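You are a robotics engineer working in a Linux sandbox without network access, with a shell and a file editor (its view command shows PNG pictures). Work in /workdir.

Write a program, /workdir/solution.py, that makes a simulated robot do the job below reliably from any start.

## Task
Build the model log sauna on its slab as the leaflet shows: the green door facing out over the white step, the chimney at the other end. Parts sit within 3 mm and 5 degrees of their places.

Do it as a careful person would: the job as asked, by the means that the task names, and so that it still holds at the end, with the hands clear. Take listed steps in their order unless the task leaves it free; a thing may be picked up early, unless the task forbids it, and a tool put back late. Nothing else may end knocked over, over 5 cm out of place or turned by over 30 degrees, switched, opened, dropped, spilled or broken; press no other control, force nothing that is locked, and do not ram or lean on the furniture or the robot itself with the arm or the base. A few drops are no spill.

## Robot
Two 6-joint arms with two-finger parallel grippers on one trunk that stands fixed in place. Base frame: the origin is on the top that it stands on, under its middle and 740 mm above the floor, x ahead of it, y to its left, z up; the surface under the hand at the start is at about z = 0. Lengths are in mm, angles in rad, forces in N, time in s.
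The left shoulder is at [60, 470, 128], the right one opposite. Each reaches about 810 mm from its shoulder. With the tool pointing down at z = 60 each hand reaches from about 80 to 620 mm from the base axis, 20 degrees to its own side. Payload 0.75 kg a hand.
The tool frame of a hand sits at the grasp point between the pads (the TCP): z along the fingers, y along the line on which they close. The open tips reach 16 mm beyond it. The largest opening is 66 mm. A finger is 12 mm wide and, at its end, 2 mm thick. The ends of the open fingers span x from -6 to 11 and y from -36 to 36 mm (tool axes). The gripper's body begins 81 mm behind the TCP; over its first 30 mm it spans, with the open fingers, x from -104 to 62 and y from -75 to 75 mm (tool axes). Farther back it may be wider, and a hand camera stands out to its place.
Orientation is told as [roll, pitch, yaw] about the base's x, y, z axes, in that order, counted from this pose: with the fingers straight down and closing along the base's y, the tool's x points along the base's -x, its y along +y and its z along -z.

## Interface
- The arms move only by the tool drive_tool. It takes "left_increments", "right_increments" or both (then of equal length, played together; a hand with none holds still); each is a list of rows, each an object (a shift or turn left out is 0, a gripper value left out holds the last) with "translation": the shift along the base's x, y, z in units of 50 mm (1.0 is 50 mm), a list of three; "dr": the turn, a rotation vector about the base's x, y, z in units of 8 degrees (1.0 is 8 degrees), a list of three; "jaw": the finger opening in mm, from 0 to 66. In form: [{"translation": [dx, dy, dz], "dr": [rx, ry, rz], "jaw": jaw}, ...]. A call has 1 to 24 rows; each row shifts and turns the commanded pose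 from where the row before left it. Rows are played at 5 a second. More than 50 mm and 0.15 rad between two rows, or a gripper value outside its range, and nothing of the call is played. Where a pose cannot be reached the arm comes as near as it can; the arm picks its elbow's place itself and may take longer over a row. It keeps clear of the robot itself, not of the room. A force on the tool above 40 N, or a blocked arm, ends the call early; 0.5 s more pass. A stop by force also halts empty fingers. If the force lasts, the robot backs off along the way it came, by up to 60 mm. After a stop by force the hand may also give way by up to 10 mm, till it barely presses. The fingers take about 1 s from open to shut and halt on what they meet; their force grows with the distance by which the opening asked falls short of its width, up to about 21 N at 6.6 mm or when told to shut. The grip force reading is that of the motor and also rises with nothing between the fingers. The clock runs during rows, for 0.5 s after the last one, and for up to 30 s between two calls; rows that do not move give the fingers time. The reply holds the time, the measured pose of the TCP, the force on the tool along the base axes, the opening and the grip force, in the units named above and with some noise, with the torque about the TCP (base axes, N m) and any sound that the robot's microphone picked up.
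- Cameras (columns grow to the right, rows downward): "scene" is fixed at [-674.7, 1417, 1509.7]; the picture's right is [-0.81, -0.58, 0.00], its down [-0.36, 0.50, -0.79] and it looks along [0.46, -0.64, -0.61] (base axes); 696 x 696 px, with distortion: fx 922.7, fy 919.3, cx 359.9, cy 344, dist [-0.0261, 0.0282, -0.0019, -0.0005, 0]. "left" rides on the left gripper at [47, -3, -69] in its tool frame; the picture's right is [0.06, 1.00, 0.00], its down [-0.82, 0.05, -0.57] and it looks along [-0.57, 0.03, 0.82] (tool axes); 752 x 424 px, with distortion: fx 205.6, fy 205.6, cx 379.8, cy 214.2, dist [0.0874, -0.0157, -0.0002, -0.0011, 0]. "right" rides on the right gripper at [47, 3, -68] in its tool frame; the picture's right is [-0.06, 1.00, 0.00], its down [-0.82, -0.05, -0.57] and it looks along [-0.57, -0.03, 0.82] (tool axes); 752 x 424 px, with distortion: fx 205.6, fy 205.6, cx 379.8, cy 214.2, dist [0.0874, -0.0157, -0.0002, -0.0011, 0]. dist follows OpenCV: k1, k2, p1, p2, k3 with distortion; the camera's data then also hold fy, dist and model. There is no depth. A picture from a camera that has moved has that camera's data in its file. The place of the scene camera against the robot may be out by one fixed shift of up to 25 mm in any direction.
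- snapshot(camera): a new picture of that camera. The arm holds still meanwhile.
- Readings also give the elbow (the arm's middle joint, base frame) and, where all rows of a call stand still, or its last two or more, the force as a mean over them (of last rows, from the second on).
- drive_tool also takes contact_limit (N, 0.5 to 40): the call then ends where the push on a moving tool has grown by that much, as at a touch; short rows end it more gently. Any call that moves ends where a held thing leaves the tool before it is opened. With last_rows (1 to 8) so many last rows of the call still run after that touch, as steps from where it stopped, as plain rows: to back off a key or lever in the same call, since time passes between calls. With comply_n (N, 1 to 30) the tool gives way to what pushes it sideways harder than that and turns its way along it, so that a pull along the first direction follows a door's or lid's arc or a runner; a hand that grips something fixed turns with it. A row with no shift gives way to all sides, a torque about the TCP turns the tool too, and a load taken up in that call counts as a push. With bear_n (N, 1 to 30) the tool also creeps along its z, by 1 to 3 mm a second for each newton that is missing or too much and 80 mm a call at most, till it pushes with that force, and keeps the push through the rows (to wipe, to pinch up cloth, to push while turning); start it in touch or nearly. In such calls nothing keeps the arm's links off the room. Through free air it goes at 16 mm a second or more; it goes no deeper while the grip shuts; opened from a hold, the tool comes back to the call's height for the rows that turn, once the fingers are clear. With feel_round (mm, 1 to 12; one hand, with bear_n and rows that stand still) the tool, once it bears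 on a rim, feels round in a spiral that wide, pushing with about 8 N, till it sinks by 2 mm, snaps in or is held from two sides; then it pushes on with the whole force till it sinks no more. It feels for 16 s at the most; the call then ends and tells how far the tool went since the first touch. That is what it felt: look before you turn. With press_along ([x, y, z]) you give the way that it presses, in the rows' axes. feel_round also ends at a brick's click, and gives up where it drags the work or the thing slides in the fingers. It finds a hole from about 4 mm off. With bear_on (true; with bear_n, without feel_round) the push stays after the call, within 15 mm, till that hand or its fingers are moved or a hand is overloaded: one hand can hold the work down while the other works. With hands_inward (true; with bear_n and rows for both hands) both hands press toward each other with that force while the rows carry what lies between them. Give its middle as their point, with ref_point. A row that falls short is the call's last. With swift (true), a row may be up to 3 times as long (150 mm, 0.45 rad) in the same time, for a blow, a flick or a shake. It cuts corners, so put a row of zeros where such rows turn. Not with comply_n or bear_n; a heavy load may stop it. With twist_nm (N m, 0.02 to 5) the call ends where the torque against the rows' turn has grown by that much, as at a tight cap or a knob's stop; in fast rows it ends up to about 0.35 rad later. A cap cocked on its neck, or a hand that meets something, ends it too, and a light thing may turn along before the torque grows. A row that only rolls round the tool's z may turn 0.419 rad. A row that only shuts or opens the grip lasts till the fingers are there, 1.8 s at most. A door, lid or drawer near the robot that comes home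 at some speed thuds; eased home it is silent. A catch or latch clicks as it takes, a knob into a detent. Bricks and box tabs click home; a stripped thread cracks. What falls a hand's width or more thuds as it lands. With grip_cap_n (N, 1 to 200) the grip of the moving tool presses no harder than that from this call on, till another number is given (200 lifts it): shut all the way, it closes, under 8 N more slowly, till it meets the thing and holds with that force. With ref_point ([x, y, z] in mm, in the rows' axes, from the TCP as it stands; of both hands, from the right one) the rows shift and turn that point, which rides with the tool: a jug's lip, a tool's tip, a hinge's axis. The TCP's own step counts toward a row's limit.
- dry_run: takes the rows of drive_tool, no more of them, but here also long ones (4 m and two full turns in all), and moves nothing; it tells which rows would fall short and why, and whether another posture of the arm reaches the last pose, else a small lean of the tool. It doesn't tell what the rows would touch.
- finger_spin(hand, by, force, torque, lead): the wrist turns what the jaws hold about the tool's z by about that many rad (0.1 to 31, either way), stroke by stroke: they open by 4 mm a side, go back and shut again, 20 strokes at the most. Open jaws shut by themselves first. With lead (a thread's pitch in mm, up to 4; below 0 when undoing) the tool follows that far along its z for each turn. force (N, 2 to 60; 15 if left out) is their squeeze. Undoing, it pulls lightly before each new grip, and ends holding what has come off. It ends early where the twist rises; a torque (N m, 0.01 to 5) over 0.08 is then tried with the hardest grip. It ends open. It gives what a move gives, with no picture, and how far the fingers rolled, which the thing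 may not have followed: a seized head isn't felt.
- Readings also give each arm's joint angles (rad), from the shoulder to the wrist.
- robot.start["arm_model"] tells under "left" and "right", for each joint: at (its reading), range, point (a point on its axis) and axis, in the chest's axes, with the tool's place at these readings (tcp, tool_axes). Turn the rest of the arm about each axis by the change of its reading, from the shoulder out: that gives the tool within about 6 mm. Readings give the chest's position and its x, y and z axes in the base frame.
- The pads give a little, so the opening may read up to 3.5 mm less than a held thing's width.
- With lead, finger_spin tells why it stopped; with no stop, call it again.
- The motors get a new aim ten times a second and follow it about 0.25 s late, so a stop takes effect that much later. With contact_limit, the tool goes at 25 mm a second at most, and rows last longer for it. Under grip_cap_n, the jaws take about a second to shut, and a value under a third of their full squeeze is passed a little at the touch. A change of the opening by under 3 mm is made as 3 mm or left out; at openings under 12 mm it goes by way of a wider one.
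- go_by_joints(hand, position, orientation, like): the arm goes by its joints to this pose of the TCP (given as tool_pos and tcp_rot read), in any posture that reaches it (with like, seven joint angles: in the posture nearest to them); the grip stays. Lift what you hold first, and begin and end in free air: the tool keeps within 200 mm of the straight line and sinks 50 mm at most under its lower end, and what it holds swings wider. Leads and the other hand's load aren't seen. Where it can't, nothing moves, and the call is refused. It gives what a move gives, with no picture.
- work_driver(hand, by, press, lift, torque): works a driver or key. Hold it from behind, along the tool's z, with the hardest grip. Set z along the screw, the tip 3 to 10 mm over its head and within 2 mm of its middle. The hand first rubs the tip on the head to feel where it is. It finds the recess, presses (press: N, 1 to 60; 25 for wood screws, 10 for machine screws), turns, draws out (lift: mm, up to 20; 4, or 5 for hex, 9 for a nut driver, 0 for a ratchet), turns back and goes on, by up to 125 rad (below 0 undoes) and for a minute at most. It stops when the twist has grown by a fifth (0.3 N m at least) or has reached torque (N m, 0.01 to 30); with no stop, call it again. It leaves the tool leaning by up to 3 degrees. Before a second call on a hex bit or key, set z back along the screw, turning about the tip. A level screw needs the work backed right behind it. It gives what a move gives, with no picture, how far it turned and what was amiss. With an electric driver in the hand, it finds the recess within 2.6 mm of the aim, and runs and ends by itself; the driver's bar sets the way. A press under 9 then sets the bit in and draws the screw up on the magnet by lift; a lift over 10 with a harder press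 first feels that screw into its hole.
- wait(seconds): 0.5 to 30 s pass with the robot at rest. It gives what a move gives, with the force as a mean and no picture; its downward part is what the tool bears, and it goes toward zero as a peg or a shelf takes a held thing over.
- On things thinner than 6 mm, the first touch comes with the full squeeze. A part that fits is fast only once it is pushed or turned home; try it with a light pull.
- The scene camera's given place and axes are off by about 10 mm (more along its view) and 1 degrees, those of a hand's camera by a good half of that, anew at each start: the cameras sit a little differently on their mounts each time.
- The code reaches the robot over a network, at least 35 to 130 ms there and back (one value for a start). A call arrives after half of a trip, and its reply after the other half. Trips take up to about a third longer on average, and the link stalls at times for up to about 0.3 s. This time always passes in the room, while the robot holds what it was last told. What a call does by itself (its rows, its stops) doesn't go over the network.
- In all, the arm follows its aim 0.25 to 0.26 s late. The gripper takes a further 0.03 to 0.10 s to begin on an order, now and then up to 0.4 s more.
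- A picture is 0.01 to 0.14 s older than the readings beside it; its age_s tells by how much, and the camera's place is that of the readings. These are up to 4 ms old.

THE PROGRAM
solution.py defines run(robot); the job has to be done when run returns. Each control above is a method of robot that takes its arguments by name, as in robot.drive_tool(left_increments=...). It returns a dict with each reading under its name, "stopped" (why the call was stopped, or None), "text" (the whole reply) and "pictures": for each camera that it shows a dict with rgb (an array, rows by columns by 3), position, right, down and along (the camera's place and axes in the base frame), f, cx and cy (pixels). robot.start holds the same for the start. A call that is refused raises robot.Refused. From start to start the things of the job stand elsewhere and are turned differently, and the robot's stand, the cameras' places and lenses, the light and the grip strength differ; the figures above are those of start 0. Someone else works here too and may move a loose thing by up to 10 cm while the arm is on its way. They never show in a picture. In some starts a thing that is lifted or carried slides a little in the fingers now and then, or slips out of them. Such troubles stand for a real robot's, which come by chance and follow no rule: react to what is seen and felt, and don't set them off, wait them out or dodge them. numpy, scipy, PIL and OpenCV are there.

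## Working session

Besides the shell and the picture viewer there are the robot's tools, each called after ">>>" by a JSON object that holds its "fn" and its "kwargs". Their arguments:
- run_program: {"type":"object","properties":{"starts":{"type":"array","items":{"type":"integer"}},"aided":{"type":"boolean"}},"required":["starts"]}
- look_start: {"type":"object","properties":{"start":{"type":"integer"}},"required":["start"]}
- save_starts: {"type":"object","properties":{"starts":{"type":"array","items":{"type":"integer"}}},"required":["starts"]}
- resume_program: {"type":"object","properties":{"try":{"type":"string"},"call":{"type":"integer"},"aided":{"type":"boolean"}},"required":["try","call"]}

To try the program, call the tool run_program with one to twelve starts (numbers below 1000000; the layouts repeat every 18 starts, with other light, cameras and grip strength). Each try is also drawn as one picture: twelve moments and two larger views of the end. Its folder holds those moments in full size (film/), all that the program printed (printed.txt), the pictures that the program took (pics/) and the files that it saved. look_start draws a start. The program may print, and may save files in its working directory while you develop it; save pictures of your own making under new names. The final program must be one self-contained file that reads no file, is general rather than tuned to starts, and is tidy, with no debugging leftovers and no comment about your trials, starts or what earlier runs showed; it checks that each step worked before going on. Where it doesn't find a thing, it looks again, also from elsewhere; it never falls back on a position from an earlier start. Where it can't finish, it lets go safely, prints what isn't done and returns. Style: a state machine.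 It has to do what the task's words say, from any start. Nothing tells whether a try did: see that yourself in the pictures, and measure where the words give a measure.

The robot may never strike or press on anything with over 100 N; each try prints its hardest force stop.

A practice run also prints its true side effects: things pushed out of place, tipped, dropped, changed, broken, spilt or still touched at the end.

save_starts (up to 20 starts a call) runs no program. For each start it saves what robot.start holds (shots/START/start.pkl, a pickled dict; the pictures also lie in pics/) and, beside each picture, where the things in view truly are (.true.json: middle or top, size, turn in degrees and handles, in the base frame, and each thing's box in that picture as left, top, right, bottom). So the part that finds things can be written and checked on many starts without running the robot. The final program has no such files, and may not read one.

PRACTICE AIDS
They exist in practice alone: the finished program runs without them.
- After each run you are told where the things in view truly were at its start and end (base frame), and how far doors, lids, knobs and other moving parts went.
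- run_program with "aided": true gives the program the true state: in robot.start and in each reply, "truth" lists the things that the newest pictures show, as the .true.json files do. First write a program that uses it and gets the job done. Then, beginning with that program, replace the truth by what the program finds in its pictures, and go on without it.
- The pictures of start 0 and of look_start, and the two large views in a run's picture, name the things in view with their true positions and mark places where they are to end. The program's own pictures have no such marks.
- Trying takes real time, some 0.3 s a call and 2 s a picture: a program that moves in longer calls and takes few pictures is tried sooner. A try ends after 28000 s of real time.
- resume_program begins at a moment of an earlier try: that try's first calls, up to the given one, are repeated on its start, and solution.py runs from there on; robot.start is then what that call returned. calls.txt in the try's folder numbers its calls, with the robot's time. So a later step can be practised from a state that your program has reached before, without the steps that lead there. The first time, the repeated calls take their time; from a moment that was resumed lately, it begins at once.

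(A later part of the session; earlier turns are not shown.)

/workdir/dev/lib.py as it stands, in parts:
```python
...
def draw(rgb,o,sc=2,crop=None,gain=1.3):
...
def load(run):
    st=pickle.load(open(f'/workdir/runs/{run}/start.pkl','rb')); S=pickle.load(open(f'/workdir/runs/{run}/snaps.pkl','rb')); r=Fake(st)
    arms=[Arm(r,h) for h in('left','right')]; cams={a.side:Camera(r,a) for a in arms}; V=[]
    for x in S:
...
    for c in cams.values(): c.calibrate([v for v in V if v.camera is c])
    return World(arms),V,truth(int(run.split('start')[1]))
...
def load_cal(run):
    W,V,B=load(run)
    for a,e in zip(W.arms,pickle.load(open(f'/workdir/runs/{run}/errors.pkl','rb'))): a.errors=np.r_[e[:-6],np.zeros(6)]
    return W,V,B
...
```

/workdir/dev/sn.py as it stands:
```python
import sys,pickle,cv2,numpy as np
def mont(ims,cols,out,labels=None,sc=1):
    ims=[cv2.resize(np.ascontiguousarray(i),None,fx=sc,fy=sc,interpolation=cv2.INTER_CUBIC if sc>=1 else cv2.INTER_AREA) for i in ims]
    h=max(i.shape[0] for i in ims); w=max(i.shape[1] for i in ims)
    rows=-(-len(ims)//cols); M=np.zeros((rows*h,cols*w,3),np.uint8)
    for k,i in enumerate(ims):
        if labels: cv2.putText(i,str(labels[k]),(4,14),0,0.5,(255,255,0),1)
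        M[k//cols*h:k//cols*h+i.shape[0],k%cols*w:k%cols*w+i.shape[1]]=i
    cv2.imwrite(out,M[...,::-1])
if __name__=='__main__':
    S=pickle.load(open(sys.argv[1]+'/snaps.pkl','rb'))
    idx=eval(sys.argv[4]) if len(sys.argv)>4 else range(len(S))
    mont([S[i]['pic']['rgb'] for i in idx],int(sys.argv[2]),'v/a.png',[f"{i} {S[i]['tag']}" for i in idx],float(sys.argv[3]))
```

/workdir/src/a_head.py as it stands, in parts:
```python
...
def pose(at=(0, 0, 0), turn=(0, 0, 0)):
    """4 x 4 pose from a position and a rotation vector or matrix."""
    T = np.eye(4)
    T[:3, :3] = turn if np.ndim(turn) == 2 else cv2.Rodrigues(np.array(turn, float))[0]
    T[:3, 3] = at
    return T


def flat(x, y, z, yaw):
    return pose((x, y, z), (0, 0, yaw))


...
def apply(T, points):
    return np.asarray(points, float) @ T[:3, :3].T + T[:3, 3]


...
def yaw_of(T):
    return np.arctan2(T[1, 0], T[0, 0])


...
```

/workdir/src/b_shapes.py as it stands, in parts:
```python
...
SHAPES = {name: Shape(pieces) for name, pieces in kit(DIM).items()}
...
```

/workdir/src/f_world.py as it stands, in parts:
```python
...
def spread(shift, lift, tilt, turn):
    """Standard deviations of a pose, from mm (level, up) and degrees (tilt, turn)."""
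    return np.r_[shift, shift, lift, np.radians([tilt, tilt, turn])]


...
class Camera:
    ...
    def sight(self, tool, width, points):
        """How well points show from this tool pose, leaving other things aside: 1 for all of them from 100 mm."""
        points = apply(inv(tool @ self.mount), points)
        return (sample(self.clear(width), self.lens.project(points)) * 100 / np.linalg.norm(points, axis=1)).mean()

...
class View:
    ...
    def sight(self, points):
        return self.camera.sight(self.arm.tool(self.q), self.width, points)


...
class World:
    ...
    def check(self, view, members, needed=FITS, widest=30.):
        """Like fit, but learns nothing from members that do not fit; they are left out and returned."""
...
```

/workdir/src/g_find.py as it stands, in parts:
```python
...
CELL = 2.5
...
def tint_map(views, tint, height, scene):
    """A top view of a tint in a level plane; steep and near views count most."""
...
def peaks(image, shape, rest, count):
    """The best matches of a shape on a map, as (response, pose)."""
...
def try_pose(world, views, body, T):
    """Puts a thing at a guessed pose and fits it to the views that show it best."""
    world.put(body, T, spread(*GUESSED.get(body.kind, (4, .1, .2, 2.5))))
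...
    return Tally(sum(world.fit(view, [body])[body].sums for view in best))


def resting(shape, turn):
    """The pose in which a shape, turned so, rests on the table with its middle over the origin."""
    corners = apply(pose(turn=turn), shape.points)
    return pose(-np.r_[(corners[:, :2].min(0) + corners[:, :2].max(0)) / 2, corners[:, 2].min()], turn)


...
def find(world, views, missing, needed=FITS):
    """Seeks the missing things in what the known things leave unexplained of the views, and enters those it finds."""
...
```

```bash
cd /workdir && cat src/g_find.py dev/lib.py dev/f4.py dev/ex6.py
```

```text
# ---------------------------------------------------------------- finding things

CELL = 2.5
GRID = np.stack(np.meshgrid(np.arange(-60, 800, CELL), np.arange(-760, 760, CELL), indexing='ij'), -1)
ARM_FEET = [((60, 470), 108), ((60, -470), 108), ((-50, 470), 70), ((-50, -470), 70), ((0, 0), 55)]

# For each tint: the height at which it is sought, and the kinds that show it, with the turns (degrees) that look alike.
TINTS = dict(grey=(12, dict(leaflet=[0], slab=[0, 90, 180, 270], roof=[0, 90, 180, 270])),
             brick=(18, dict(chimney=[0, 30, 60])),
             wood=(12, dict(door=[0, 180], gable=[0], long=[0], short=[0])),
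             pale=(12, dict(beam=[0])))
GUESSED = dict(leaflet=(15, .1, .2, 3), slab=(12, .1, .05, 3), roof=(8, .1, .2, 3), chimney=(5, .1, .2, 12))


def on_table(points):
    inside = (points[..., 0] > -50) & (points[..., 0] < 750) & (abs(points[..., 1]) < 720)
    for middle, radius in ARM_FEET:
        inside &= np.linalg.norm(points[..., :2] - middle, axis=-1) > radius
    return inside


def ramp(value, low, high):
    return ((value - low) / (high - low)).clip(0, 1)


def tinted(view, tint, scene):
    """How much each pixel shows a tint, judged against the table's colour; and which pixels the scene leaves unexplained."""
    eye, rays, size = view.pose(), view.lens.rays, tuple(view.lens.size)
    free = np.isinf(cast([(shape, inv(eye) @ T) for shape, T in scene], rays.reshape(-1, 3))[0]).reshape(rays.shape[:2])
    free = cv2.resize(free.astype(np.float32), size) * view.clear() > 0.9
    rays = rays @ eye[:3, :3].T
    table = on_table(eye[:3, 3] - rays * eye[2, 3] / np.minimum(rays[..., 2:], -1e-3)) & free[1::4, 1::4]
    if table.sum() < 200:
        return np.zeros(free.shape + (2,), np.float32)
    colour = np.log(cv2.GaussianBlur(view.image(), (0, 0), 0.8)) @ TO_COLOUR.T.astype(np.float32)
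    light, red, yellow = np.moveaxis(colour - np.median(colour[1::4, 1::4][table], 0), -1, 0)
    red = red - 0.55 * yellow
    if tint == 'pale':
        value = ramp(light - cv2.GaussianBlur(light, (0, 0), 10), 0, 0.15) * ramp(abs(red), 0.1, 0.05) * ramp(yellow, -0.25, -0.18)
    else:
        value = dict(grey=ramp(yellow, -0.1, -0.2), brick=ramp(red, 0.24, 0.36),
                     wood=np.maximum(ramp(red, 0.04, 0.1), ramp(red, -0.1, -0.2)))[tint]
    return np.dstack([value * free, free]).astype(np.float32)


def tint_map(views, tint, height, scene):
    """A top view of a tint in a level plane; steep and near views count most."""
    plane, total = np.dstack([GRID, np.full(GRID.shape[:2], height)]), np.zeros(GRID.shape[:2] + (2,))
    for view in views:
        eye = view.pose()
        points = apply(inv(eye), plane)
        weight = (300 * (eye[2, 3] - height) / (points ** 2).sum(-1)) ** 4
        total += sample(tinted(view, tint, scene), view.lens.project(points)) * weight[..., None]
    return (total[..., 0] + 4e-4) / (total[..., 1] + 1e-3) * on_table(GRID)


def stencil(shape, rest, yaw):
    """Weights that give 1 on a map that shows just the shape's footprint, and 0 on an even one."""
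    corners = apply(rest, shape.points)
    low, high = corners[:, :2].min(0), corners[:, :2].max(0)
    count = int(np.linalg.norm(np.maximum(-low, high) + 12) / CELL)
    cells = np.stack(np.meshgrid(*[np.arange(-count, count + 1) * CELL] * 2, indexing='ij'), -1) @ flat(0, 0, 0, yaw)[:2, :2]
    beyond = np.maximum(low - cells, cells - high)
    inside = ramp(beyond.max(-1), 0, -CELL)
    rims = [ramp(abs(beyond[..., k] - 7), 5, 2.5) * (beyond[..., 1 - k] < 0) for k in (0, 1)]
    return (inside / inside.sum() - sum(rim / rim.sum() for rim in rims) / 2).astype(np.float32)


def peaks(image, shape, rest, count):
    """The best matches of a shape on a map, as (response, pose)."""
    yaws = np.radians(np.arange(-90, 90, 5))
    responses = np.array([cv2.filter2D(image.astype(np.float32), -1, stencil(shape, rest, yaw), borderType=cv2.BORDER_CONSTANT)
                          for yaw in yaws])
    best, found = responses.max(0), []
    for _ in range(count):
        cell = np.unravel_index(best.argmax(), best.shape)
        found.append((best[cell], flat(*GRID[cell], 0, yaws[responses[:, cell[0], cell[1]].argmax()])))
        offset = (GRID - GRID[cell]) @ found[-1][1][:2, :2]
        best[(abs(offset) < np.maximum(0.4 * np.ptp(apply(rest, shape.points)[:, :2], axis=0), 20)).all(-1)] = 0
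    return found


def try_pose(world, views, body, T):
    """Puts a thing at a guessed pose and fits it to the views that show it best."""
    world.put(body, T, spread(*GUESSED.get(body.kind, (4, .1, .2, 2.5))))
    best = sorted(views, key=lambda view: -view.sight(apply(T, body.shape.wires)))[:3]
    return Tally(sum(world.fit(view, [body])[body].sums for view in best))


def resting(shape, turn):
    """The pose in which a shape, turned so, rests on the table with its middle over the origin."""
    corners = apply(pose(turn=turn), shape.points)
    return pose(-np.r_[(corners[:, :2].min(0) + corners[:, :2].max(0)) / 2, corners[:, 2].min()], turn)


def clash(shape, T, body):
    """Whether a shape at this pose would share its place with a thing."""
    D = inv(body.pose()) @ T
    return max(body.shape.depth(apply(D, shape.middle)), shape.depth(apply(inv(D), body.shape.middle))) > -2


def find(world, views, missing, needed=FITS):
    """Seeks the missing things in what the known things leave unexplained of the views, and enters those it finds."""
    for tint, (height, kinds) in TINTS.items():
        wanted = [body for body in missing if body.kind in kinds]
        if not wanted:
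            continue
        image = tint_map(views, tint, height, [(body.shape, body.pose()) for body in world.known()])
        guesses, state = [], world.state()
        for kind in {body.kind for body in wanted} | ({'door'} & set(kinds)):
            probe = world.probe.become(kind)
            rest = resting(probe.shape, (0, 0, 0))
            for response, T in peaks(image, probe.shape, rest, len(wanted) + 2):
                for turn in np.radians(kinds[kind]) if response > 0.25 else ():
                    tally = try_pose(world, views, probe, T @ flat(0, 0, 0, turn) @ rest)
                    DEBUG("  try", kind, T[:2, 3], np.degrees(yaw_of(T) + turn).round(), response.round(2), tally.sums[:, 0] / tally.sums[:, 1])
                    if tally.score > needed:
                        guesses.append((2 * tally.score + response + (tally.mark - 0.5) * (kind in MARKS), kind, probe.local))
                        DEBUG(kind, probe.local[:2, 3], np.degrees(yaw_of(probe.local)).round(), np.r_[guesses[-1][0], tally.score, response, tally.mark])
                    probe.local = None
                    world.restore(state)
        for _, kind, T in sorted(guesses, key=lambda guess: -guess[0]):
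            body = next((body for body in wanted if body.kind == kind and body.local is None), None)
            if body and not any(clash(body.shape, T, other) for other in world.known()):
                try_pose(world, views, body, T)
import pickle,sys,json,time,glob
exec(''.join(open(f).read() for f in sorted(glob.glob('/workdir/src/[a-h]_*.py'))))
np.set_printoptions(precision=2,suppress=True,linewidth=200)
sys.path.insert(0,'/workdir/dev')
from sn import mont
KIND={'slate slab':'slab','long log':'long','short log':'short','door log':'door','gable':'gable','ridge beam':'beam','model roof':'roof','model chimney':'chimney'}
REST={'long':11.7,'short':11.7,'door':11.7,'beam':8.5}
def truth_bodies(things):
    out=[]
    for t in things:
        k=KIND.get(t['name'])
        if k:
            T=flat(t['centre'][0],t['centre'][1],REST.get(k,0),np.radians(t['yaw']))
            if k=='door': T=T@pose((0,1.5,0))
            out.append([k,T])
    return out
def truth(s): return truth_bodies(json.load(open(f'/workdir/shots/{s%18}/pics/000_scene.true.json'))['things'])
def cam_pose(p):
    U,_,V=np.linalg.svd(np.c_[p['right'],p['down'],p['along']]); return pose(p['position'],U@V)
def prep(p): return p['rgb'].astype(np.float32)+BLACK_LEVEL
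def draw(rgb,o,sc=2,crop=None,gain=1.3):
    im=cv2.resize((255*(rgb/255.)**(1/gain)).astype(np.uint8),None,fx=sc,fy=sc,interpolation=cv2.INTER_CUBIC)
    for i in range(len(o.pixel)):
        p=(o.pixel[i]+.5)*sc-.5
        w=o.weight[i] if hasattr(o,'weight') else 1
        if hasattr(o,'offset') and w>0:
            q=p+o.offset[i]*o.normal[i]*sc; cv2.line(im,tuple(np.round(p*16).astype(int).tolist()),tuple(np.round(q*16).astype(int).tolist()),(255,0,255),1,cv2.LINE_8,4)
        cv2.circle(im,tuple(np.round(p*16).astype(int).tolist()),16,(0,255,0) if w>.5 else (0,255,255) if w>0 else (255,0,0),-1,cv2.LINE_8,4)
    if crop: im=im[crop[1]*sc:crop[3]*sc,crop[0]*sc:crop[2]*sc]
    return np.ascontiguousarray(im)
class Fake:
    def __init__(s,start): s.start=start
def load(run):
    st=pickle.load(open(f'/workdir/runs/{run}/start.pkl','rb')); S=pickle.load(open(f'/workdir/runs/{run}/snaps.pkl','rb')); r=Fake(st)
    arms=[Arm(r,h) for h in('left','right')]; cams={a.side:Camera(r,a) for a in arms}; V=[]
    for x in S:
        c=cams[x['hand']]; c.arm.q=x['q']; c.arm.width=x['width']; V.append(View(c,x['pic']['rgb']))
    for c in cams.values(): c.calibrate([v for v in V if v.camera is c])
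    return World(arms),V,truth(int(run.split('start')[1]))
SURVEYS=sorted(p.split('/')[-2] for p in glob.glob('/workdir/runs/*/start.pkl'))
def load_cal(run):
    W,V,B=load(run)
    for a,e in zip(W.arms,pickle.load(open(f'/workdir/runs/{run}/errors.pkl','rb'))): a.errors=np.r_[e[:-6],np.zeros(6)]
    return W,V,B
def DEBUG(*a): pass
def report(W,B):
    out=[]
    for p in [W.slab]+W.parts:
        if p.local is None: out.append(p.kind+':MISSING'); continue
        T=p.pose(); k,X=min(B,key=lambda b:np.linalg.norm(b[1][:2,3]-T[:2,3])); D=inv(inv(B[0][1])@X)@inv(W.slab.pose())@T if p is not W.slab else inv(X)@T
        per=dict(door=2,roof=2,slab=2,chimney=.5).get(k,1)*np.pi
        out.append(f"{p.kind[:2]}{'' if k==p.kind else '!='+k.upper()} {np.linalg.norm(D[:2,3]):.0f}/{np.degrees(wrap(yaw_of(D),per)):.0f}")
    return ', '.join(out)
exec(open('dev/lib.py').read())
DEBUG=print
for run in sys.argv[1:]:
    t=time.time(); W,V,B=load(run)
    for v in V:
        if W.slab.local is None: find(W,[v],[W.slab],.8)
    print(run,[len(W.check(v,[W.slab],.7,40)) for v in V],round(time.time()-t))
    find(W,V,[W.leaflet]+W.parts); print('  =',report(W,B),round(time.time()-t),None if W.leaflet.local is None else W.leaflet.local[:2,3])
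    pickle.dump([a.errors for a in W.arms],open(f'runs/{run}/errors.pkl','wb'))
import pickle
np.set_printoptions(precision=1,suppress=True,linewidth=200)
LOG=open('log.txt','w'); SN=[]; ST=[]
def say(*a): print(*a,file=LOG,flush=True)
def go(a,T):
    q0,q1=a.q,a.joints(T); z0=a.tool()[2,3]; n=int(max(abs(q1-q0).max()/.12,np.linalg.norm(gap(a.tool(),T)[:3])/35))+1; Ts=[]
    for k in range(1,n+1):
        X=a.tool(q0+(q1-q0)*k/n); X[2,3]=z0+(T[2,3]-z0)*k/n; Ts.append(X)
    a.travel(Ts,still=1)
def snap(a):
    w=a.robot.wait(seconds=.5); a.take(w); o=a.robot.snapshot(camera=a.side); SN.append(dict(hand=a.side,pic=o['pictures'][a.side],q=a.q,width=a.width,tag=''))
VIEWS=[(260,40,260,0,0),(290,90,170,-90,0),(260,0,170,90,0),(400,110,220,0,0),(520,260,260,0,0),(540,470,260,0,10),(350,360,270,0,0),(330,520,260,-90,0),(190,400,260,0,-10),(140,200,260,0,-10)]
def run(robot):
    A=[Arm(robot,h) for h in('left','right')]; rng=np.random.default_rng(0)
    try:
        for a in A: go(a,flat(230,a.sign*470,250,0)@DOWN)
        for a in A:
            for x,y,z,yaw,p in VIEWS: go(a,flat(x,a.sign*y,z,a.sign*np.radians(yaw))@pose(turn=(0,-np.radians(p),0))@DOWN); snap(a)
            if TEST:
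              d=a.drive; cnt=[0]
              def dd(*x,**k):
                cnt[0]+=1; c0,q0,l0,T0=a.chain.solve(a.aim),a.q,a.lead,a.tool(); d(*x,**k); ST.append((a.side,cnt[0],c0,a.chain.solve(a.aim),q0,a.q,l0,T0,a.tool(),x[0]))
              a.drive=dd; go(a,flat(280,a.sign*60,130,0)@DOWN); n=0
              while n<8:
                T=flat(rng.uniform(200,400),rng.uniform(-80,80),rng.uniform(70,110),rng.choice([0,1.57,-1.57]))@pose(turn=(0,rng.choice([0,-.4,.4]),0))@DOWN
                if a.slack(raised(T,30))<10 or abs(a.joints(T)[5])>2.9: continue
                n+=1; u=np.r_[1,1,1,57,57,57]; go(a,raised(T,30)); say('slack',round(a.slack(T)),'travel',gap(a.tool(),raised(T,30))*u)
                P=a.above(T,6); a.glide(P); say(' glide',gap(a.tool(),P)*u); cnt[0]=0
                ok=a.settle(P,np.r_[.7,.7,2,.02,.02,.008]); say(' settle',ok,cnt[0],gap(a.tool(),P)*u)
                for z in(0,-4): X=a.above(T,z); a.lower(a.tool()[2,3]-X[2,3]); say(' down',gap(a.tool(),X)*u)
                a.glide(raised(T,30)); say(' up',gap(a.tool(),raised(T,30))*u)
              go(a,flat(280,a.sign*100,200,0)@DOWN)
            go(a,flat(230,a.sign*470,250,0)@DOWN)
    finally: pickle.dump(ST,open('steps.pkl','wb')); pickle.dump(SN,open('snaps.pkl','wb')); pickle.dump(robot.start,open('start.pkl','wb'))
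```

View /workdir/start0/pics/000_scene.png

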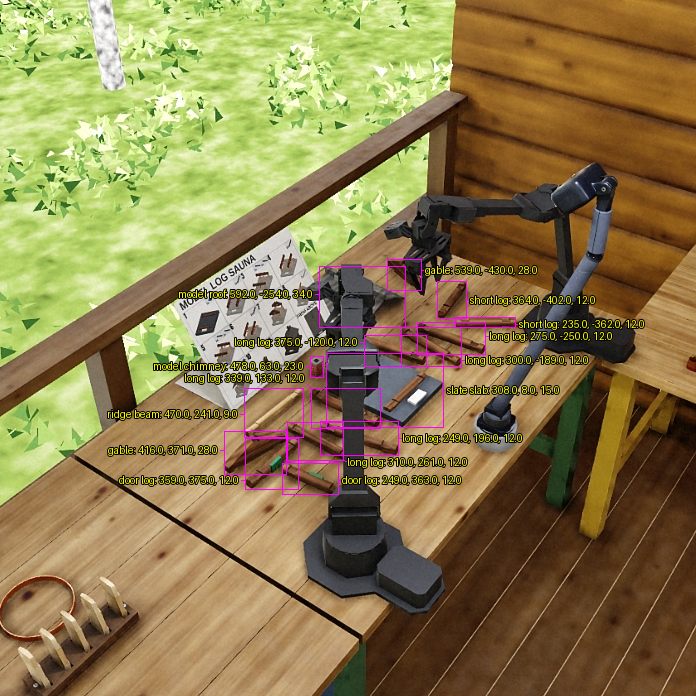

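```bash
cd /workdir && export OMP_NUM_THREADS=1 OPENBLAS_NUM_THREADS=1 && cat dev/sn.py dev/f7.py dev/lay.py dev/lf1.py; python -c "
import json
for s in (44,45,0):
    print(s)
    for t in json.load(open(f'shots/{s%18}/pics/000_scene.true.json'))['things']: print({k:v for k,v in t.items() if k!='box'})
"
```

```text
import sys,pickle,cv2,numpy as np
def mont(ims,cols,out,labels=None,sc=1):
    ims=[cv2.resize(np.ascontiguousarray(i),None,fx=sc,fy=sc,interpolation=cv2.INTER_CUBIC if sc>=1 else cv2.INTER_AREA) for i in ims]
    h=max(i.shape[0] for i in ims); w=max(i.shape[1] for i in ims)
    rows=-(-len(ims)//cols); M=np.zeros((rows*h,cols*w,3),np.uint8)
    for k,i in enumerate(ims):
        if labels: cv2.putText(i,str(labels[k]),(4,14),0,0.5,(255,255,0),1)
        M[k//cols*h:k//cols*h+i.shape[0],k%cols*w:k%cols*w+i.shape[1]]=i
    cv2.imwrite(out,M[...,::-1])
if __name__=='__main__':
    S=pickle.load(open(sys.argv[1]+'/snaps.pkl','rb'))
    idx=eval(sys.argv[4]) if len(sys.argv)>4 else range(len(S))
    mont([S[i]['pic']['rgb'] for i in idx],int(sys.argv[2]),'v/a.png',[f"{i} {S[i]['tag']}" for i in idx],float(sys.argv[3]))
exec(open('dev/lib.py').read())
W,V,B=load(sys.argv[1]); find(W,V[:1],[W.slab],.8); ims=[];L=[]
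for v in V:
    st=W.state(); t=W.fit(v,[W.slab],40)[W.slab]; ims.append(draw(v.rgb,W.outline,1)); L.append(f'{len(L)} {t.score:.2f} {t.seen:.0f} {t.sums[:3,0]/t.sums[:3,1]}')
    if t.score<.7: W.restore(st)
for a in W.arms: print(np.degrees(a.errors[:6]),a.errors[6:9],a.errors[11:14])
mont([ims[i] for i in eval(sys.argv[2])],3,'v/a.png',[L[i] for i in eval(sys.argv[2])],.85); print(*L,sep='\n')
exec(open('dev/lib.py').read())
ims=[]
for s in range(18):
    im=np.full((400,600,3),255,np.uint8)
    for k,T in truth(s):
        sh=SHAPES[k]; c=apply(T,[(x,y,0) for x,y in[(sh.low[0],sh.low[1]),(sh.high[0],sh.low[1]),(sh.high[0],sh.high[1]),(sh.low[0],sh.high[1])]])
        px=np.c_[280-c[:,1]/2.3,380-c[:,0]/2.3].round().astype(np.int32)
        cv2.fillPoly(im,[px],dict(slab=(90,100,130),long=(150,80,40),short=(220,130,60),door=(30,160,60),gable=(200,40,200),beam=(220,200,120),roof=(130,130,130),chimney=(255,0,0))[k])
    cv2.rectangle(im,(0,0),(599,399),(0,0,0)); cv2.putText(im,str(s),(10,390),0,.8,(0,0,0),2); cv2.circle(im,(280,380),20,(0,0,0))
    for y in(-470,470): cv2.circle(im,(int(280-y/2.3),int(380-60/2.3)),20,(0,0,0))
    ims.append(im)
mont(ims,4,'v/b.png',sc=.7)
exec(open('dev/lib.py').read())
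ims=[]
xs=np.arange(900,-50,-2.5); ys=np.arange(800,-800,-2.5); X,Y=np.meshgrid(xs,ys,indexing='ij')
for run in SURVEYS:
    W,V,B=load_cal(run); acc=0; ws=1e-9
    for v in V:
        P=np.dstack([X,Y,0*X+2]); eye=v.pose(); c=apply(inv(eye),P); px=v.lens.project(c)
        w=sample(v.clear,px)*((eye[2,3])/np.linalg.norm(c,axis=-1))**8
        acc=acc+sample(v.rgb.astype(np.float32),px)*w[...,None]; ws=ws+w
    im=(acc/ws[...,None]).astype(np.uint8)
    for x in range(0,900,100): cv2.putText(im,str(x),(0,int((900-x)/2.5)),0,.4,(0,0,255)); im[int((900-x)/2.5)-1,::4]=255
    for y in range(-700,800,100): im[::4,int((800-y)/2.5)]=255
    ims.append(im)
mont(ims,2,'v/a.png',SURVEYS,1.3)
44
{'name': 'slate slab', 'centre': [309.0, 5.0, 15.0], 'size': [180.0, 230.0, 30.0], 'yaw': -81.0, 'tilt': 0, 'foot_top_z': [0.0, 30.0]}
{'name': 'long log', 'centre': [214.0, 149.0, 12.0], 'size': [190.0, 20.0, 23.0], 'yaw': -7.0, 'tilt': 0, 'foot_top_z': [0.0, 23.0]}
{'name': 'long log', 'centre': [378.0, -149.0, 12.0], 'size': [190.0, 20.0, 23.0], 'yaw': 10.0, 'tilt': 0, 'foot_top_z': [0.0, 23.0]}
{'name': 'door log', 'centre': [202.0, 371.0, 12.0], 'size': [160.0, 23.0, 23.0], 'yaw': 73.0, 'tilt': 0, 'foot_top_z': [0.0, 23.0]}
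{'name': 'short log', 'centre': [245.0, -371.0, 12.0], 'size': [160.0, 20.0, 23.0], 'yaw': 125.0, 'tilt': 0, 'foot_top_z': [0.0, 23.0]}
{'name': 'long log', 'centre': [230.0, 211.0, 12.0], 'size': [190.0, 20.0, 23.0], 'yaw': -5.0, 'tilt': 0, 'foot_top_z': [0.0, 23.0]}
{'name': 'long log', 'centre': [362.0, -205.0, 12.0], 'size': [190.0, 20.0, 23.0], 'yaw': 1.0, 'tilt': 0, 'foot_top_z': [0.0, 23.0]}
{'name': 'door log', 'centre': [280.0, 484.0, 12.0], 'size': [160.0, 23.0, 23.0], 'yaw': 87.0, 'tilt': 0, 'foot_top_z': [0.0, 23.0]}
{'name': 'short log', 'centre': [397.0, -398.0, 12.0], 'size': [160.0, 20.0, 23.0], 'yaw': -73.0, 'tilt': 0, 'foot_top_z': [0.0, 23.0]}
{'name': 'long log', 'centre': [312.0, 265.0, 12.0], 'size': [190.0, 20.0, 23.0], 'yaw': 0.0, 'tilt': 0, 'foot_top_z': [0.0, 23.0]}
{'name': 'long log', 'centre': [279.0, -253.0, 12.0], 'size': [190.0, 20.0, 23.0], 'yaw': -175.0, 'tilt': 0, 'foot_top_z': [0.0, 23.0]}
{'name': 'gable', 'centre': [364.0, 312.0, 28.0], 'size': [160.0, 20.0, 55.0], 'yaw': 178.0, 'tilt': 0, 'foot_top_z': [0.0, 55.0]}
{'name': 'gable', 'centre': [426.0, -517.0, 28.0], 'size': [160.0, 20.0, 55.0], 'yaw': -174.0, 'tilt': 0, 'foot_top_z': [0.0, 55.0]}
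{'name': 'ridge beam', 'centre': [485.0, 320.0, 9.0], 'size': [190.0, 14.0, 17.0], 'yaw': -85.0, 'tilt': 0, 'foot_top_z': [0.0, 17.0]}
{'name': 'model roof', 'centre': [613.0, -286.0, 34.0], 'size': [184.0, 210.0, 69.0], 'yaw': -93.0, 'tilt': 0, 'foot_top_z': [0.0, 69.0]}
{'name': 'model chimney', 'centre': [365.0, 173.0, 23.0], 'size': [24.0, 24.0, 46.0], 'yaw': 50.0, 'tilt': 0, 'foot_top_z': [0.0, 46.0]}
45
{'name': 'slate slab', 'centre': [339.0, -17.0, 15.0], 'size': [180.0, 230.0, 30.0], 'yaw': -88.0, 'tilt': 0, 'foot_top_z': [0.0, 30.0]}
{'name': 'long log', 'centre': [347.0, 143.0, 12.0], 'size': [190.0, 20.0, 23.0], 'yaw': 16.0, 'tilt': 0, 'foot_top_z': [0.0, 23.0]}
{'name': 'long log', 'centre': [332.0, -144.0, 12.0], 'size': [190.0, 20.0, 23.0], 'yaw': -4.0, 'tilt': 0, 'foot_top_z': [0.0, 23.0]}
{'name': 'door log', 'centre': [227.0, 359.0, 12.0], 'size': [160.0, 23.0, 23.0], 'yaw': -134.0, 'tilt': 0, 'foot_top_z': [0.0, 23.0]}
{'name': 'short log', 'centre': [212.0, -380.0, 12.0], 'size': [160.0, 20.0, 23.0], 'yaw': -35.0, 'tilt': 0, 'foot_top_z': [0.0, 23.0]}
{'name': 'long log', 'centre': [306.0, 207.0, 12.0], 'size': [190.0, 20.0, 23.0], 'yaw': 179.0, 'tilt': 0, 'foot_top_z': [0.0, 23.0]}
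{'name': 'long log', 'centre': [249.0, -203.0, 12.0], 'size': [190.0, 20.0, 23.0], 'yaw': -3.0, 'tilt': 0, 'foot_top_z': [0.0, 23.0]}
{'name': 'door log', 'centre': [334.0, 424.0, 12.0], 'size': [160.0, 23.0, 23.0], 'yaw': -81.0, 'tilt': 0, 'foot_top_z': [0.0, 23.0]}
{'name': 'short log', 'centre': [328.0, -460.0, 12.0], 'size': [160.0, 20.0, 23.0], 'yaw': 77.0, 'tilt': 0, 'foot_top_z': [0.0, 23.0]}
{'name': 'long log', 'centre': [271.0, 261.0, 12.0], 'size': [190.0, 20.0, 23.0], 'yaw': 5.0, 'tilt': 0, 'foot_top_z': [0.0, 23.0]}
{'name': 'long log', 'centre': [108.0, -128.0, 12.0], 'size': [190.0, 20.0, 23.0], 'yaw': -161.0, 'tilt': 0, 'foot_top_z': [0.0, 23.0]}
{'name': 'gable', 'centre': [408.0, 363.0, 28.0], 'size': [160.0, 20.0, 55.0], 'yaw': 84.0, 'tilt': 0, 'foot_top_z': [0.0, 55.0]}
{'name': 'gable', 'centre': [441.0, -385.0, 28.0], 'size': [160.0, 20.0, 55.0], 'yaw': -83.0, 'tilt': 0, 'foot_top_z': [0.0, 55.0]}
{'name': 'ridge beam', 'centre': [479.0, 274.0, 9.0], 'size': [190.0, 14.0, 17.0], 'yaw': -90.0, 'tilt': 0, 'foot_top_z': [0.0, 17.0]}
{'name': 'model roof', 'centre': [643.0, -362.0, 34.0], 'size': [184.0, 210.0, 69.0], 'yaw': -176.0, 'tilt': 0, 'foot_top_z': [0.0, 69.0]}
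{'name': 'model chimney', 'centre': [525.0, 188.0, 23.0], 'size': [24.0, 24.0, 46.0], 'yaw': 81.0, 'tilt': 0, 'foot_top_z': [0.0, 46.0]}
0
{'name': 'slate slab', 'centre': [308.0, 8.0, 15.0], 'size': [180.0, 230.0, 30.0], 'yaw': -90.0, 'tilt': 0, 'foot_top_z': [0.0, 30.0]}
{'name': 'long log', 'centre': [339.0, 133.0, 12.0], 'size': [190.0, 20.0, 23.0], 'yaw': 1.0, 'tilt': 0, 'foot_top_z': [0.0, 23.0]}
{'name': 'long log', 'centre': [375.0, -120.0, 12.0], 'size': [190.0, 20.0, 23.0], 'yaw': 6.0, 'tilt': 0, 'foot_top_z': [0.0, 23.0]}
{'name': 'door log', 'centre': [249.0, 363.0, 12.0], 'size': [160.0, 23.0, 23.0], 'yaw': 6.0, 'tilt': 0, 'foot_top_z': [0.0, 23.0]}
{'name': 'short log', 'centre': [235.0, -362.0, 12.0], 'size': [160.0, 20.0, 23.0], 'yaw': 37.0, 'tilt': 0, 'foot_top_z': [0.0, 23.0]}
{'name': 'long log', 'centre': [249.0, 196.0, 12.0], 'size': [190.0, 20.0, 23.0], 'yaw': 12.0, 'tilt': 0, 'foot_top_z': [0.0, 23.0]}
{'name': 'long log', 'centre': [300.0, -189.0, 12.0], 'size': [190.0, 20.0, 23.0], 'yaw': -8.0, 'tilt': 0, 'foot_top_z': [0.0, 23.0]}
{'name': 'door log', 'centre': [359.0, 375.0, 12.0], 'size': [160.0, 23.0, 23.0], 'yaw': -90.0, 'tilt': 0, 'foot_top_z': [0.0, 23.0]}
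{'name': 'short log', 'centre': [364.0, -402.0, 12.0], 'size': [160.0, 20.0, 23.0], 'yaw': -81.0, 'tilt': 0, 'foot_top_z': [0.0, 23.0]}
{'name': 'long log', 'centre': [310.0, 261.0, 12.0], 'size': [190.0, 20.0, 23.0], 'yaw': 0.0, 'tilt': 0, 'foot_top_z': [0.0, 23.0]}
{'name': 'long log', 'centre': [275.0, -250.0, 12.0], 'size': [190.0, 20.0, 23.0], 'yaw': 5.0, 'tilt': 0, 'foot_top_z': [0.0, 23.0]}
{'name': 'gable', 'centre': [416.0, 371.0, 28.0], 'size': [160.0, 20.0, 55.0], 'yaw': -103.0, 'tilt': 0, 'foot_top_z': [0.0, 55.0]}
{'name': 'gable', 'centre': [539.0, -430.0, 28.0], 'size': [160.0, 20.0, 55.0], 'yaw': 158.0, 'tilt': 0, 'foot_top_z': [0.0, 55.0]}
{'name': 'ridge beam', 'centre': [470.0, 241.0, 9.0], 'size': [190.0, 14.0, 17.0], 'yaw': -92.0, 'tilt': 0, 'foot_top_z': [0.0, 17.0]}
{'name': 'model roof', 'centre': [592.0, -254.0, 34.0], 'size': [184.0, 210.0, 69.0], 'yaw': -93.0, 'tilt': 0, 'foot_top_z': [0.0, 69.0]}
{'name': 'model chimney', 'centre': [478.0, 63.0, 23.0], 'size': [24.0, 24.0, 46.0], 'yaw': 79.0, 'tilt': 0, 'foot_top_z': [0.0, 46.0]}
```

```bash
cd /workdir && export OMP_NUM_THREADS=1 OPENBLAS_NUM_THREADS=1 && cat > dev/lf3.py <<'E'
exec(open('dev/lib.py').read())
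DEBUG=print
ims=[]
for run in sys.argv[1:]:
    W,V,B=load_cal(run)
    W.put(W.slab,B[0][1],spread(12,.1,.05,3))
    for v in V: W.check(v,[W.slab],.7,40)
    im=tint_map(V,'grey',12,[(W.slab.shape,W.slab.pose())])
    ims.append(np.dstack([(im[::-1,::-1]*255).clip(0,255).astype(np.uint8)]*3))
    sh=SHAPES['leaflet']; rest=resting(sh,(0,0,0))
    for r,T in peaks(im,sh,rest,3):
        t=try_pose(W,V,W.leaflet,T@rest); print(run,r,T[:2,3],np.degrees(yaw_of(T)),t.score,t.sums[:,0]/t.sums[:,1],t.sums[:,1],W.leaflet.local[:3,3],np.degrees(yaw_of(W.leaflet.local)))
        W.leaflet.local=None
    ims.append(V[3].rgb); ims.append(V[4].rgb)
mont(ims,3,'v/a.png',sc=.8)
E
python dev/lf3.py 011_start44 011_start45 011_start37
```

```text
011_start44 0.5077568 [ 710. -295.] 85.0 0.2483544626929522 [0.17 0.19 0.2   nan 0.32] [    328.73     434.33 9390280.65       0.       512.9 ] [ 714.71 -387.79   -0.01] 86.42112230580841
011_start44 0.5064926 [ 542.5 -280. ] 85.0 0.07978547445262624 [0.05 0.09 0.08  nan 0.11] [    1178.88      569.77 15251671.55        0.        511.9 ] [ 537.27 -373.83    0.01] 84.52820297684308
011_start44 0.4252595 [610.   42.5] 0.0 0.26438691916548246 [0.82 0.04 0.32  nan 0.49] [    196.24     186.32 5556847.55       0.       475.7 ] [520.9   39.33   0.  ] 0.7209677957573454
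011_start45 0.6239103 [652.5  12.5] 0.0 0.24171984222941886 [0.69 0.04 0.24  nan 0.44] [    125.49     138.68 4461176.72       0.       441.6 ] [560.48  10.18   0.01] 0.026763319288814022
011_start45 0.47245267 [ 650.  -447.5] 5.0 0.22930920270905408 [0.51 0.11 0.32  nan 0.34] [    153.04     122.18 4456980.01       0.       436.3 ] [ 562.07 -458.39    0.  ] 3.8831850616367407
011_start45 0.43445426 [652.5 182.5] 0.0 0.30157712026540134 [0.52 0.25 0.27  nan 0.35] [    134.55     101.72 3281485.63       0.       386.2 ] [563.63 202.4   -0.  ] -0.012608776165115763
011_start37 0.66432524 [652.5  92.5] 0.0 0.7753215057936864 [0.9  0.7  0.76  nan 0.85] [    125.03     133.42 4794198.67       0.       424.7 ] [565.25  95.09   0.02] 0.19296826732031966
011_start37 0.5837035 [ 632.5 -177.5] -10.0 0.3150228596666822 [0.61 0.18 0.51  nan 0.45] [    154.78     126.69 3337948.97       0.       399.6 ] [ 544.26 -160.96    0.  ] -8.45067048553331
011_start37 0.46762347 [ 610.  -352.5] -5.0 0.17586051375454026 [0.35 0.06 0.14  nan 0.29] [    260.49     140.73 9950262.28       0.       481.8 ] [ 518.07 -336.39    0.  ] -8.336915083551254/workdir/dev/lf3.py:12: RuntimeWarning: invalid value encountered in divide
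  t=try_pose(W,V,W.leaflet,T@rest); print(run,r,T[:2,3],np.degrees(yaw_of(T)),t.score,t.sums[:,0]/t.sums[:,1],t.sums[:,1],W.leaflet.local[:3,3],np.degrees(yaw_of(W.leaflet.local)))
```

View /workdir/v/a.png

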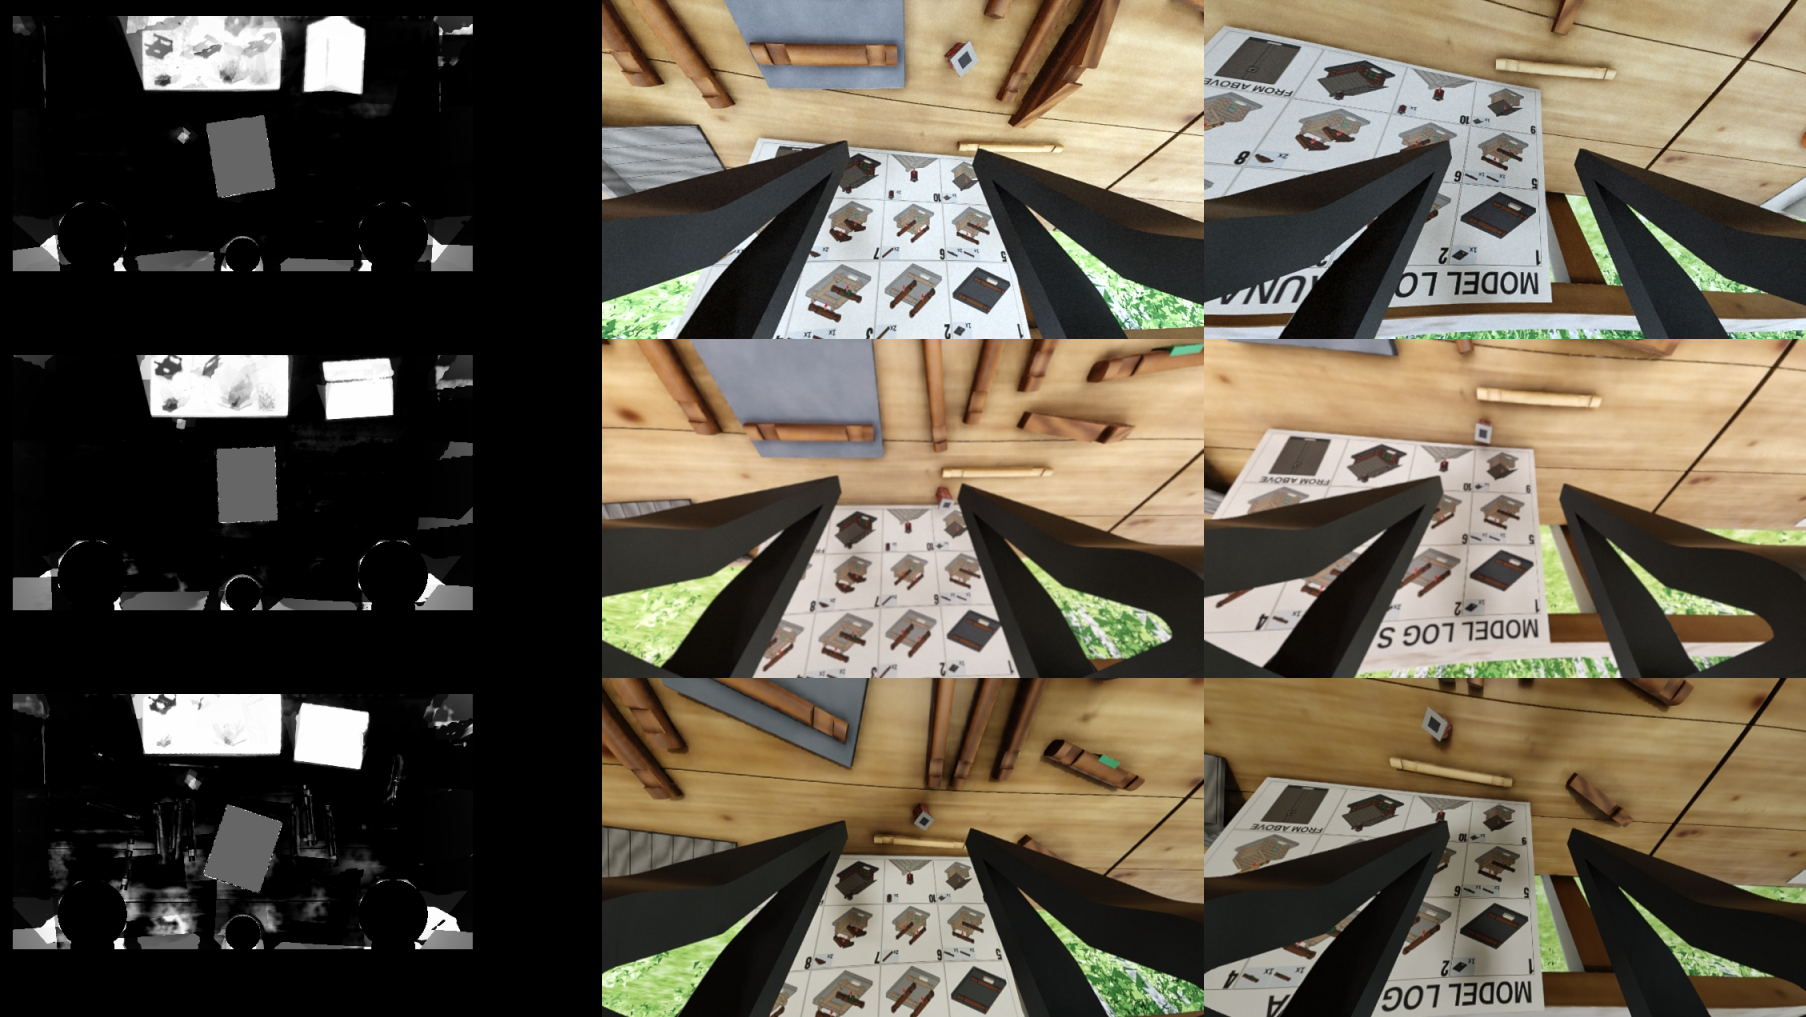

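```bash
cd /workdir && export OMP_NUM_THREADS=1 OPENBLAS_NUM_THREADS=1 && python - <<'E'
s=open('src/g_find.py').read()
s=s.replace("""    count = int(np.linalg.norm(np.maximum(-low, high) + 12) / CELL)
""","""    apart = np.maximum(7, 0.05 * (high - low))
    count = int(np.linalg.norm(np.maximum(-low, high) + apart + 5) / CELL)
""").replace("abs(beyond[..., k] - 7)","abs(beyond[..., k] - apart[k])")
open('src/g_find.py','w').write(s)
E
(python dev/f4.py 011_start44 011_start45 011_start37 011_start53 > /tmp/a.txt 2>&1 &  python dev/f4.py 008_start31 009_start24 010_start20 010_start28 > /tmp/b.txt 2>&1; wait); grep -hE "^0|=|^leaf|^chim|try chim" /tmp/a.txt | cut -c1-260; grep -hE "^0|=|^leaf" /tmp/b.txt | cut -c1-260
```

```text
011_start44 [0, 0, 0, 0, 0, 0, 0, 0, 0, 0, 0, 0, 0, 0, 0, 0, 0, 0, 0, 0] 7
leaflet [521.64  99.21] 1.0 [1.62 0.52 0.58 0.  ]
  try chimney [362.5 170. ] -50.0 0.49 [0.95 0.94 0.84 1.   0.95]
chimney [365.9  173.37] -40.0 [2.78 0.9  0.49 1.  ]
  try chimney [362.5 170. ] -20.0 0.49 [0.95 0.94 0.86 1.   0.95]
chimney [365.14 173.96] -39.0 [2.79 0.9  0.49 1.  ]
  try chimney [362.5 170. ] 10.0 0.49 [0.35 0.3  0.21 0.47 0.41]
  try chimney [737.5 260. ] -30.0 0.28 [nan nan nan nan nan]
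  try chimney [737.5 260. ] 0.0 0.28 [nan nan nan nan nan]
  try chimney [737.5 260. ] 30.0 0.28 [nan nan nan nan nan]
  = sl 1/0, lo 1/-1, lo 1/-0, lo 1/0, lo 2/-1, lo 1/-1, lo 2/-0, do 3/-0, do 2/-0, sh 3/-0, sh 3/-0, ga 3/0, ga 1/-1, be 2/-1, ro 3/0, ch 1/0 39 [521.31  98.81]
011_start45 [0, 0, 0, 0, 1, 0, 0, 0, 0, 0, 0, 0, 0, 0, 0, 0, 0, 0, 0, 0] 6
leaflet [558.19  75.93] -0.0 [1.91 0.57 0.77 0.  ]
  try chimney [522.5 192.5] -80.0 0.36 [0.72 0.21 0.4  0.62 0.55]
  try chimney [522.5 192.5] -50.0 0.36 [0.33 0.17 0.18 0.47 0.34]
  try chimney [522.5 192.5] -20.0 0.36 [0.23 0.67 0.41 0.66 0.53]
  try chimney [ 437.5 -402.5] -40.0 0.28 [0.06 0.08 0.13 0.07 0.09]
  try chimney [ 437.5 -402.5] -10.0 0.28 [0.1  0.07 0.16 0.11 0.1 ]
  try chimney [ 437.5 -402.5] 20.0 0.28 [0.09 0.09 0.18 0.09 0.09]
  = sl 4/0, lo 1/0, lo 1/-0, lo 1/-0, lo 1/-0, lo 1/0, lo 1/-1, do 1/-0, do 1/0, sh 1/-0, sh 1/-0, ga 0/-0, ga 1/0, be 2/-0, ro 0/-0, chimney:MISSING 41 [558.1   74.61]
011_start37 [0, 0, 0, 0, 0, 0, 0, 0, 0, 0, 0, 0, 0, 0, 0, 0, 0, 0, 0, 1] 9
leaflet [567.4   97.81] 0.0 [2.18 0.67 0.84 0.  ]
  try chimney [460. 155.] -80.0 0.47 [0.31 0.41 0.31 0.46 0.4 ]
  try chimney [460. 155.] -50.0 0.47 [0.96 0.94 0.94 1.   0.96]
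chimney [464.04 156.34] -31.0 [2.87 0.95 0.47 1.  ]
  try chimney [460. 155.] -20.0 0.47 [0.95 0.94 0.92 0.99 0.95]
chimney [463.55 157.16] -30.0 [2.83 0.94 0.47 0.99]
  try chimney [ -35. -120.] -30.0 0.28 [ 0.  0.  0. nan  0.]
  try chimney [ -35. -120.] 0.0 0.28 [ 0.  0.  0. nan  0.]
  try chimney [ -35. -120.] 30.0 0.28 [ 0.  0.  0. nan  0.]
  = sl 1/1, lo 1/0, lo 1/-1, lo 1/-0, lo 0/0, lo 1/-0, lo 1/-0, do 1/-1, do 1/-0, sh 2/0, sh 1/-1, ga 2/-0, ga 1/-0, be 4/-1, ro 1/0, ch 1/-0 45 [566.69  96.17]
011_start53 [0, 0, 0, 0, 0, 0, 0, 0, 0, 0, 0, 0, 0, 0, 0, 0, 0, 0, 0, 0] 8
leaflet [561.16  71.7 ] 0.0 [2.25 0.72 0.8  0.  ]
  try chimney [437.5  92.5] -50.0 0.37 [0.96 0.96 0.97 1.   0.97]
chimney [440.15  92.43] -52.0 [2.79 0.96 0.37 1.  ]
  try chimney [437.5  92.5] -20.0 0.37 [0.6  0.62 0.54 0.69 0.65]
chimney [439.38  92.99] -39.0 [1.75 0.6  0.37 0.69]
  try chimney [437.5  92.5] 10.0 0.37 [0.83 0.9  0.71 0.98 0.89]
chimney [440.06  91.58] 34.0 [2.45 0.8  0.37 0.98]
  = sl 1/0, lo 1/0, lo 1/-0, lo 2/-0, lo 1/0, lo 1/-0, lo 1/-1, do 2/0, do 2/0, sh 1/0, sh 1/-1, ga 1/-0, ga 2/-0, be 4/-0, ro 2/-0, ch 1/0 50 [561.26  71.85]
008_start31 [0, 0, 0, 0, 0, 0, 0, 0, 0, 0, 0, 0, 0, 0, 0, 0, 0, 0] 6
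leaflet [529.36   0.58] -2.0 [2.28 0.81 0.66 0.  ]
  = sl 1/1, lo 3/-1, lo 2/-0, lo 2/-1, lo 1/-1, lo 1/0, lo 0/-0, do 3/-1, do 4/-0, sh 2/-1, sh 2/-0, ga 4/-0, ga 2/0, be 3/-1, ro 2/0, ch 2/-0 40 [530.34  -0.21]
009_start24 [0, 0, 0, 0, 0, 0, 0, 0, 0, 0, 0, 0, 0, 0, 0, 0, 1, 0] 6
leaflet [557.83  46.39] 3.0 [2.19 0.67 0.85 0.  ]
  = sl 1/1, lo 2/0, lo 2/-1, lo 1/-0, lo 1/-0, lo 1/-1, lo 1/-0, do 2/-1, do 3/0, sh 3/-1, sh 2/0, ga 3/-0, gable:MISSING, be 2/-0, ro 2/-0, ch 1/-0 41 [557.64  47.04]
010_start20 [0, 0, 0, 0, 0, 0, 0, 0, 0, 0, 0, 0, 0, 0, 0, 0, 0, 0] 6
leaflet [564.58  16.53] -0.0 [2.19 0.65 0.89 0.  ]
  = sl 9/-0, lo 0/-0, lo 1/-1, lo 1/-0, lo 2/-1, lo 1/0, lo 1/-0, do 2/0, do 1/-0, sh 1/0, sh 1/-0, ga 1/-0, ga 1/-1, be 2/-1, ro 2/0, ch 0/0 41 [564.79  16.38]
010_start28 [0, 0, 0, 0, 0, 0, 0, 0, 0, 0, 0, 0, 0, 0, 0, 0, 0, 0] 7
leaflet [548.3   86.16] 1.0 [2.48 0.87 0.74 0.  ]
  = sl 2/0, lo 0/-0, lo 1/-0, lo 1/-1, lo 1/-1, lo 1/0, lo 5/-0, do 2/1, do 1/1, sh 0/0, sh 1/1, ga 0/0, ga 1/-0, be 1/-0, ro 1/-0, ch 1/0 49 [547.46  85.64]
```

```bash
cd /workdir && export OMP_NUM_THREADS=1 OPENBLAS_NUM_THREADS=1 && cat > dev/lf4.py <<'E'
exec(open('dev/lib.py').read())
ims=[];L=[]
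W,V,B=load('011_start45')
find(W,V[:1],[W.slab],.8)
for v in V: W.check(v,[W.slab],.7,40)
def tp(body,T,crop=None):
    W.put(body, T, spread(*GUESSED.get(body.kind, (4, .1, .2, 2.5))))
    for v in sorted(V, key=lambda view: -view.sight(apply(T, body.shape.wires)))[:3]:
        t=W.fit(v,[body])[body]; c=W.outline.pixel.mean(0).astype(int)
        if crop: ims.append(draw(v.rgb,W.outline,5,(max(c[0]-75,0),max(c[1]-42,0),c[0]+75,c[1]+42)))
        else: ims.append(draw(v.rgb,W.outline,1))
        L.append(f'{V.index(v)} {t.score:.2f}'); print(body.local[:3,3])
tp(W.leaflet,flat(558,75,0,0))
tp(W.parts[-1],flat(522.5,192.5,0,np.radians(-20)),1)
mont(ims,3,'v/a.png',L,sc=.8)
E
python dev/lf4.py
```

```text
[557.68  77.92   0.01]
[558.38  75.96   0.02]
[558.4   75.61   0.03]
[524.03 193.33  -0.  ]
[524.15 193.02  -0.  ]
[523.92 192.86   0.  ]
```

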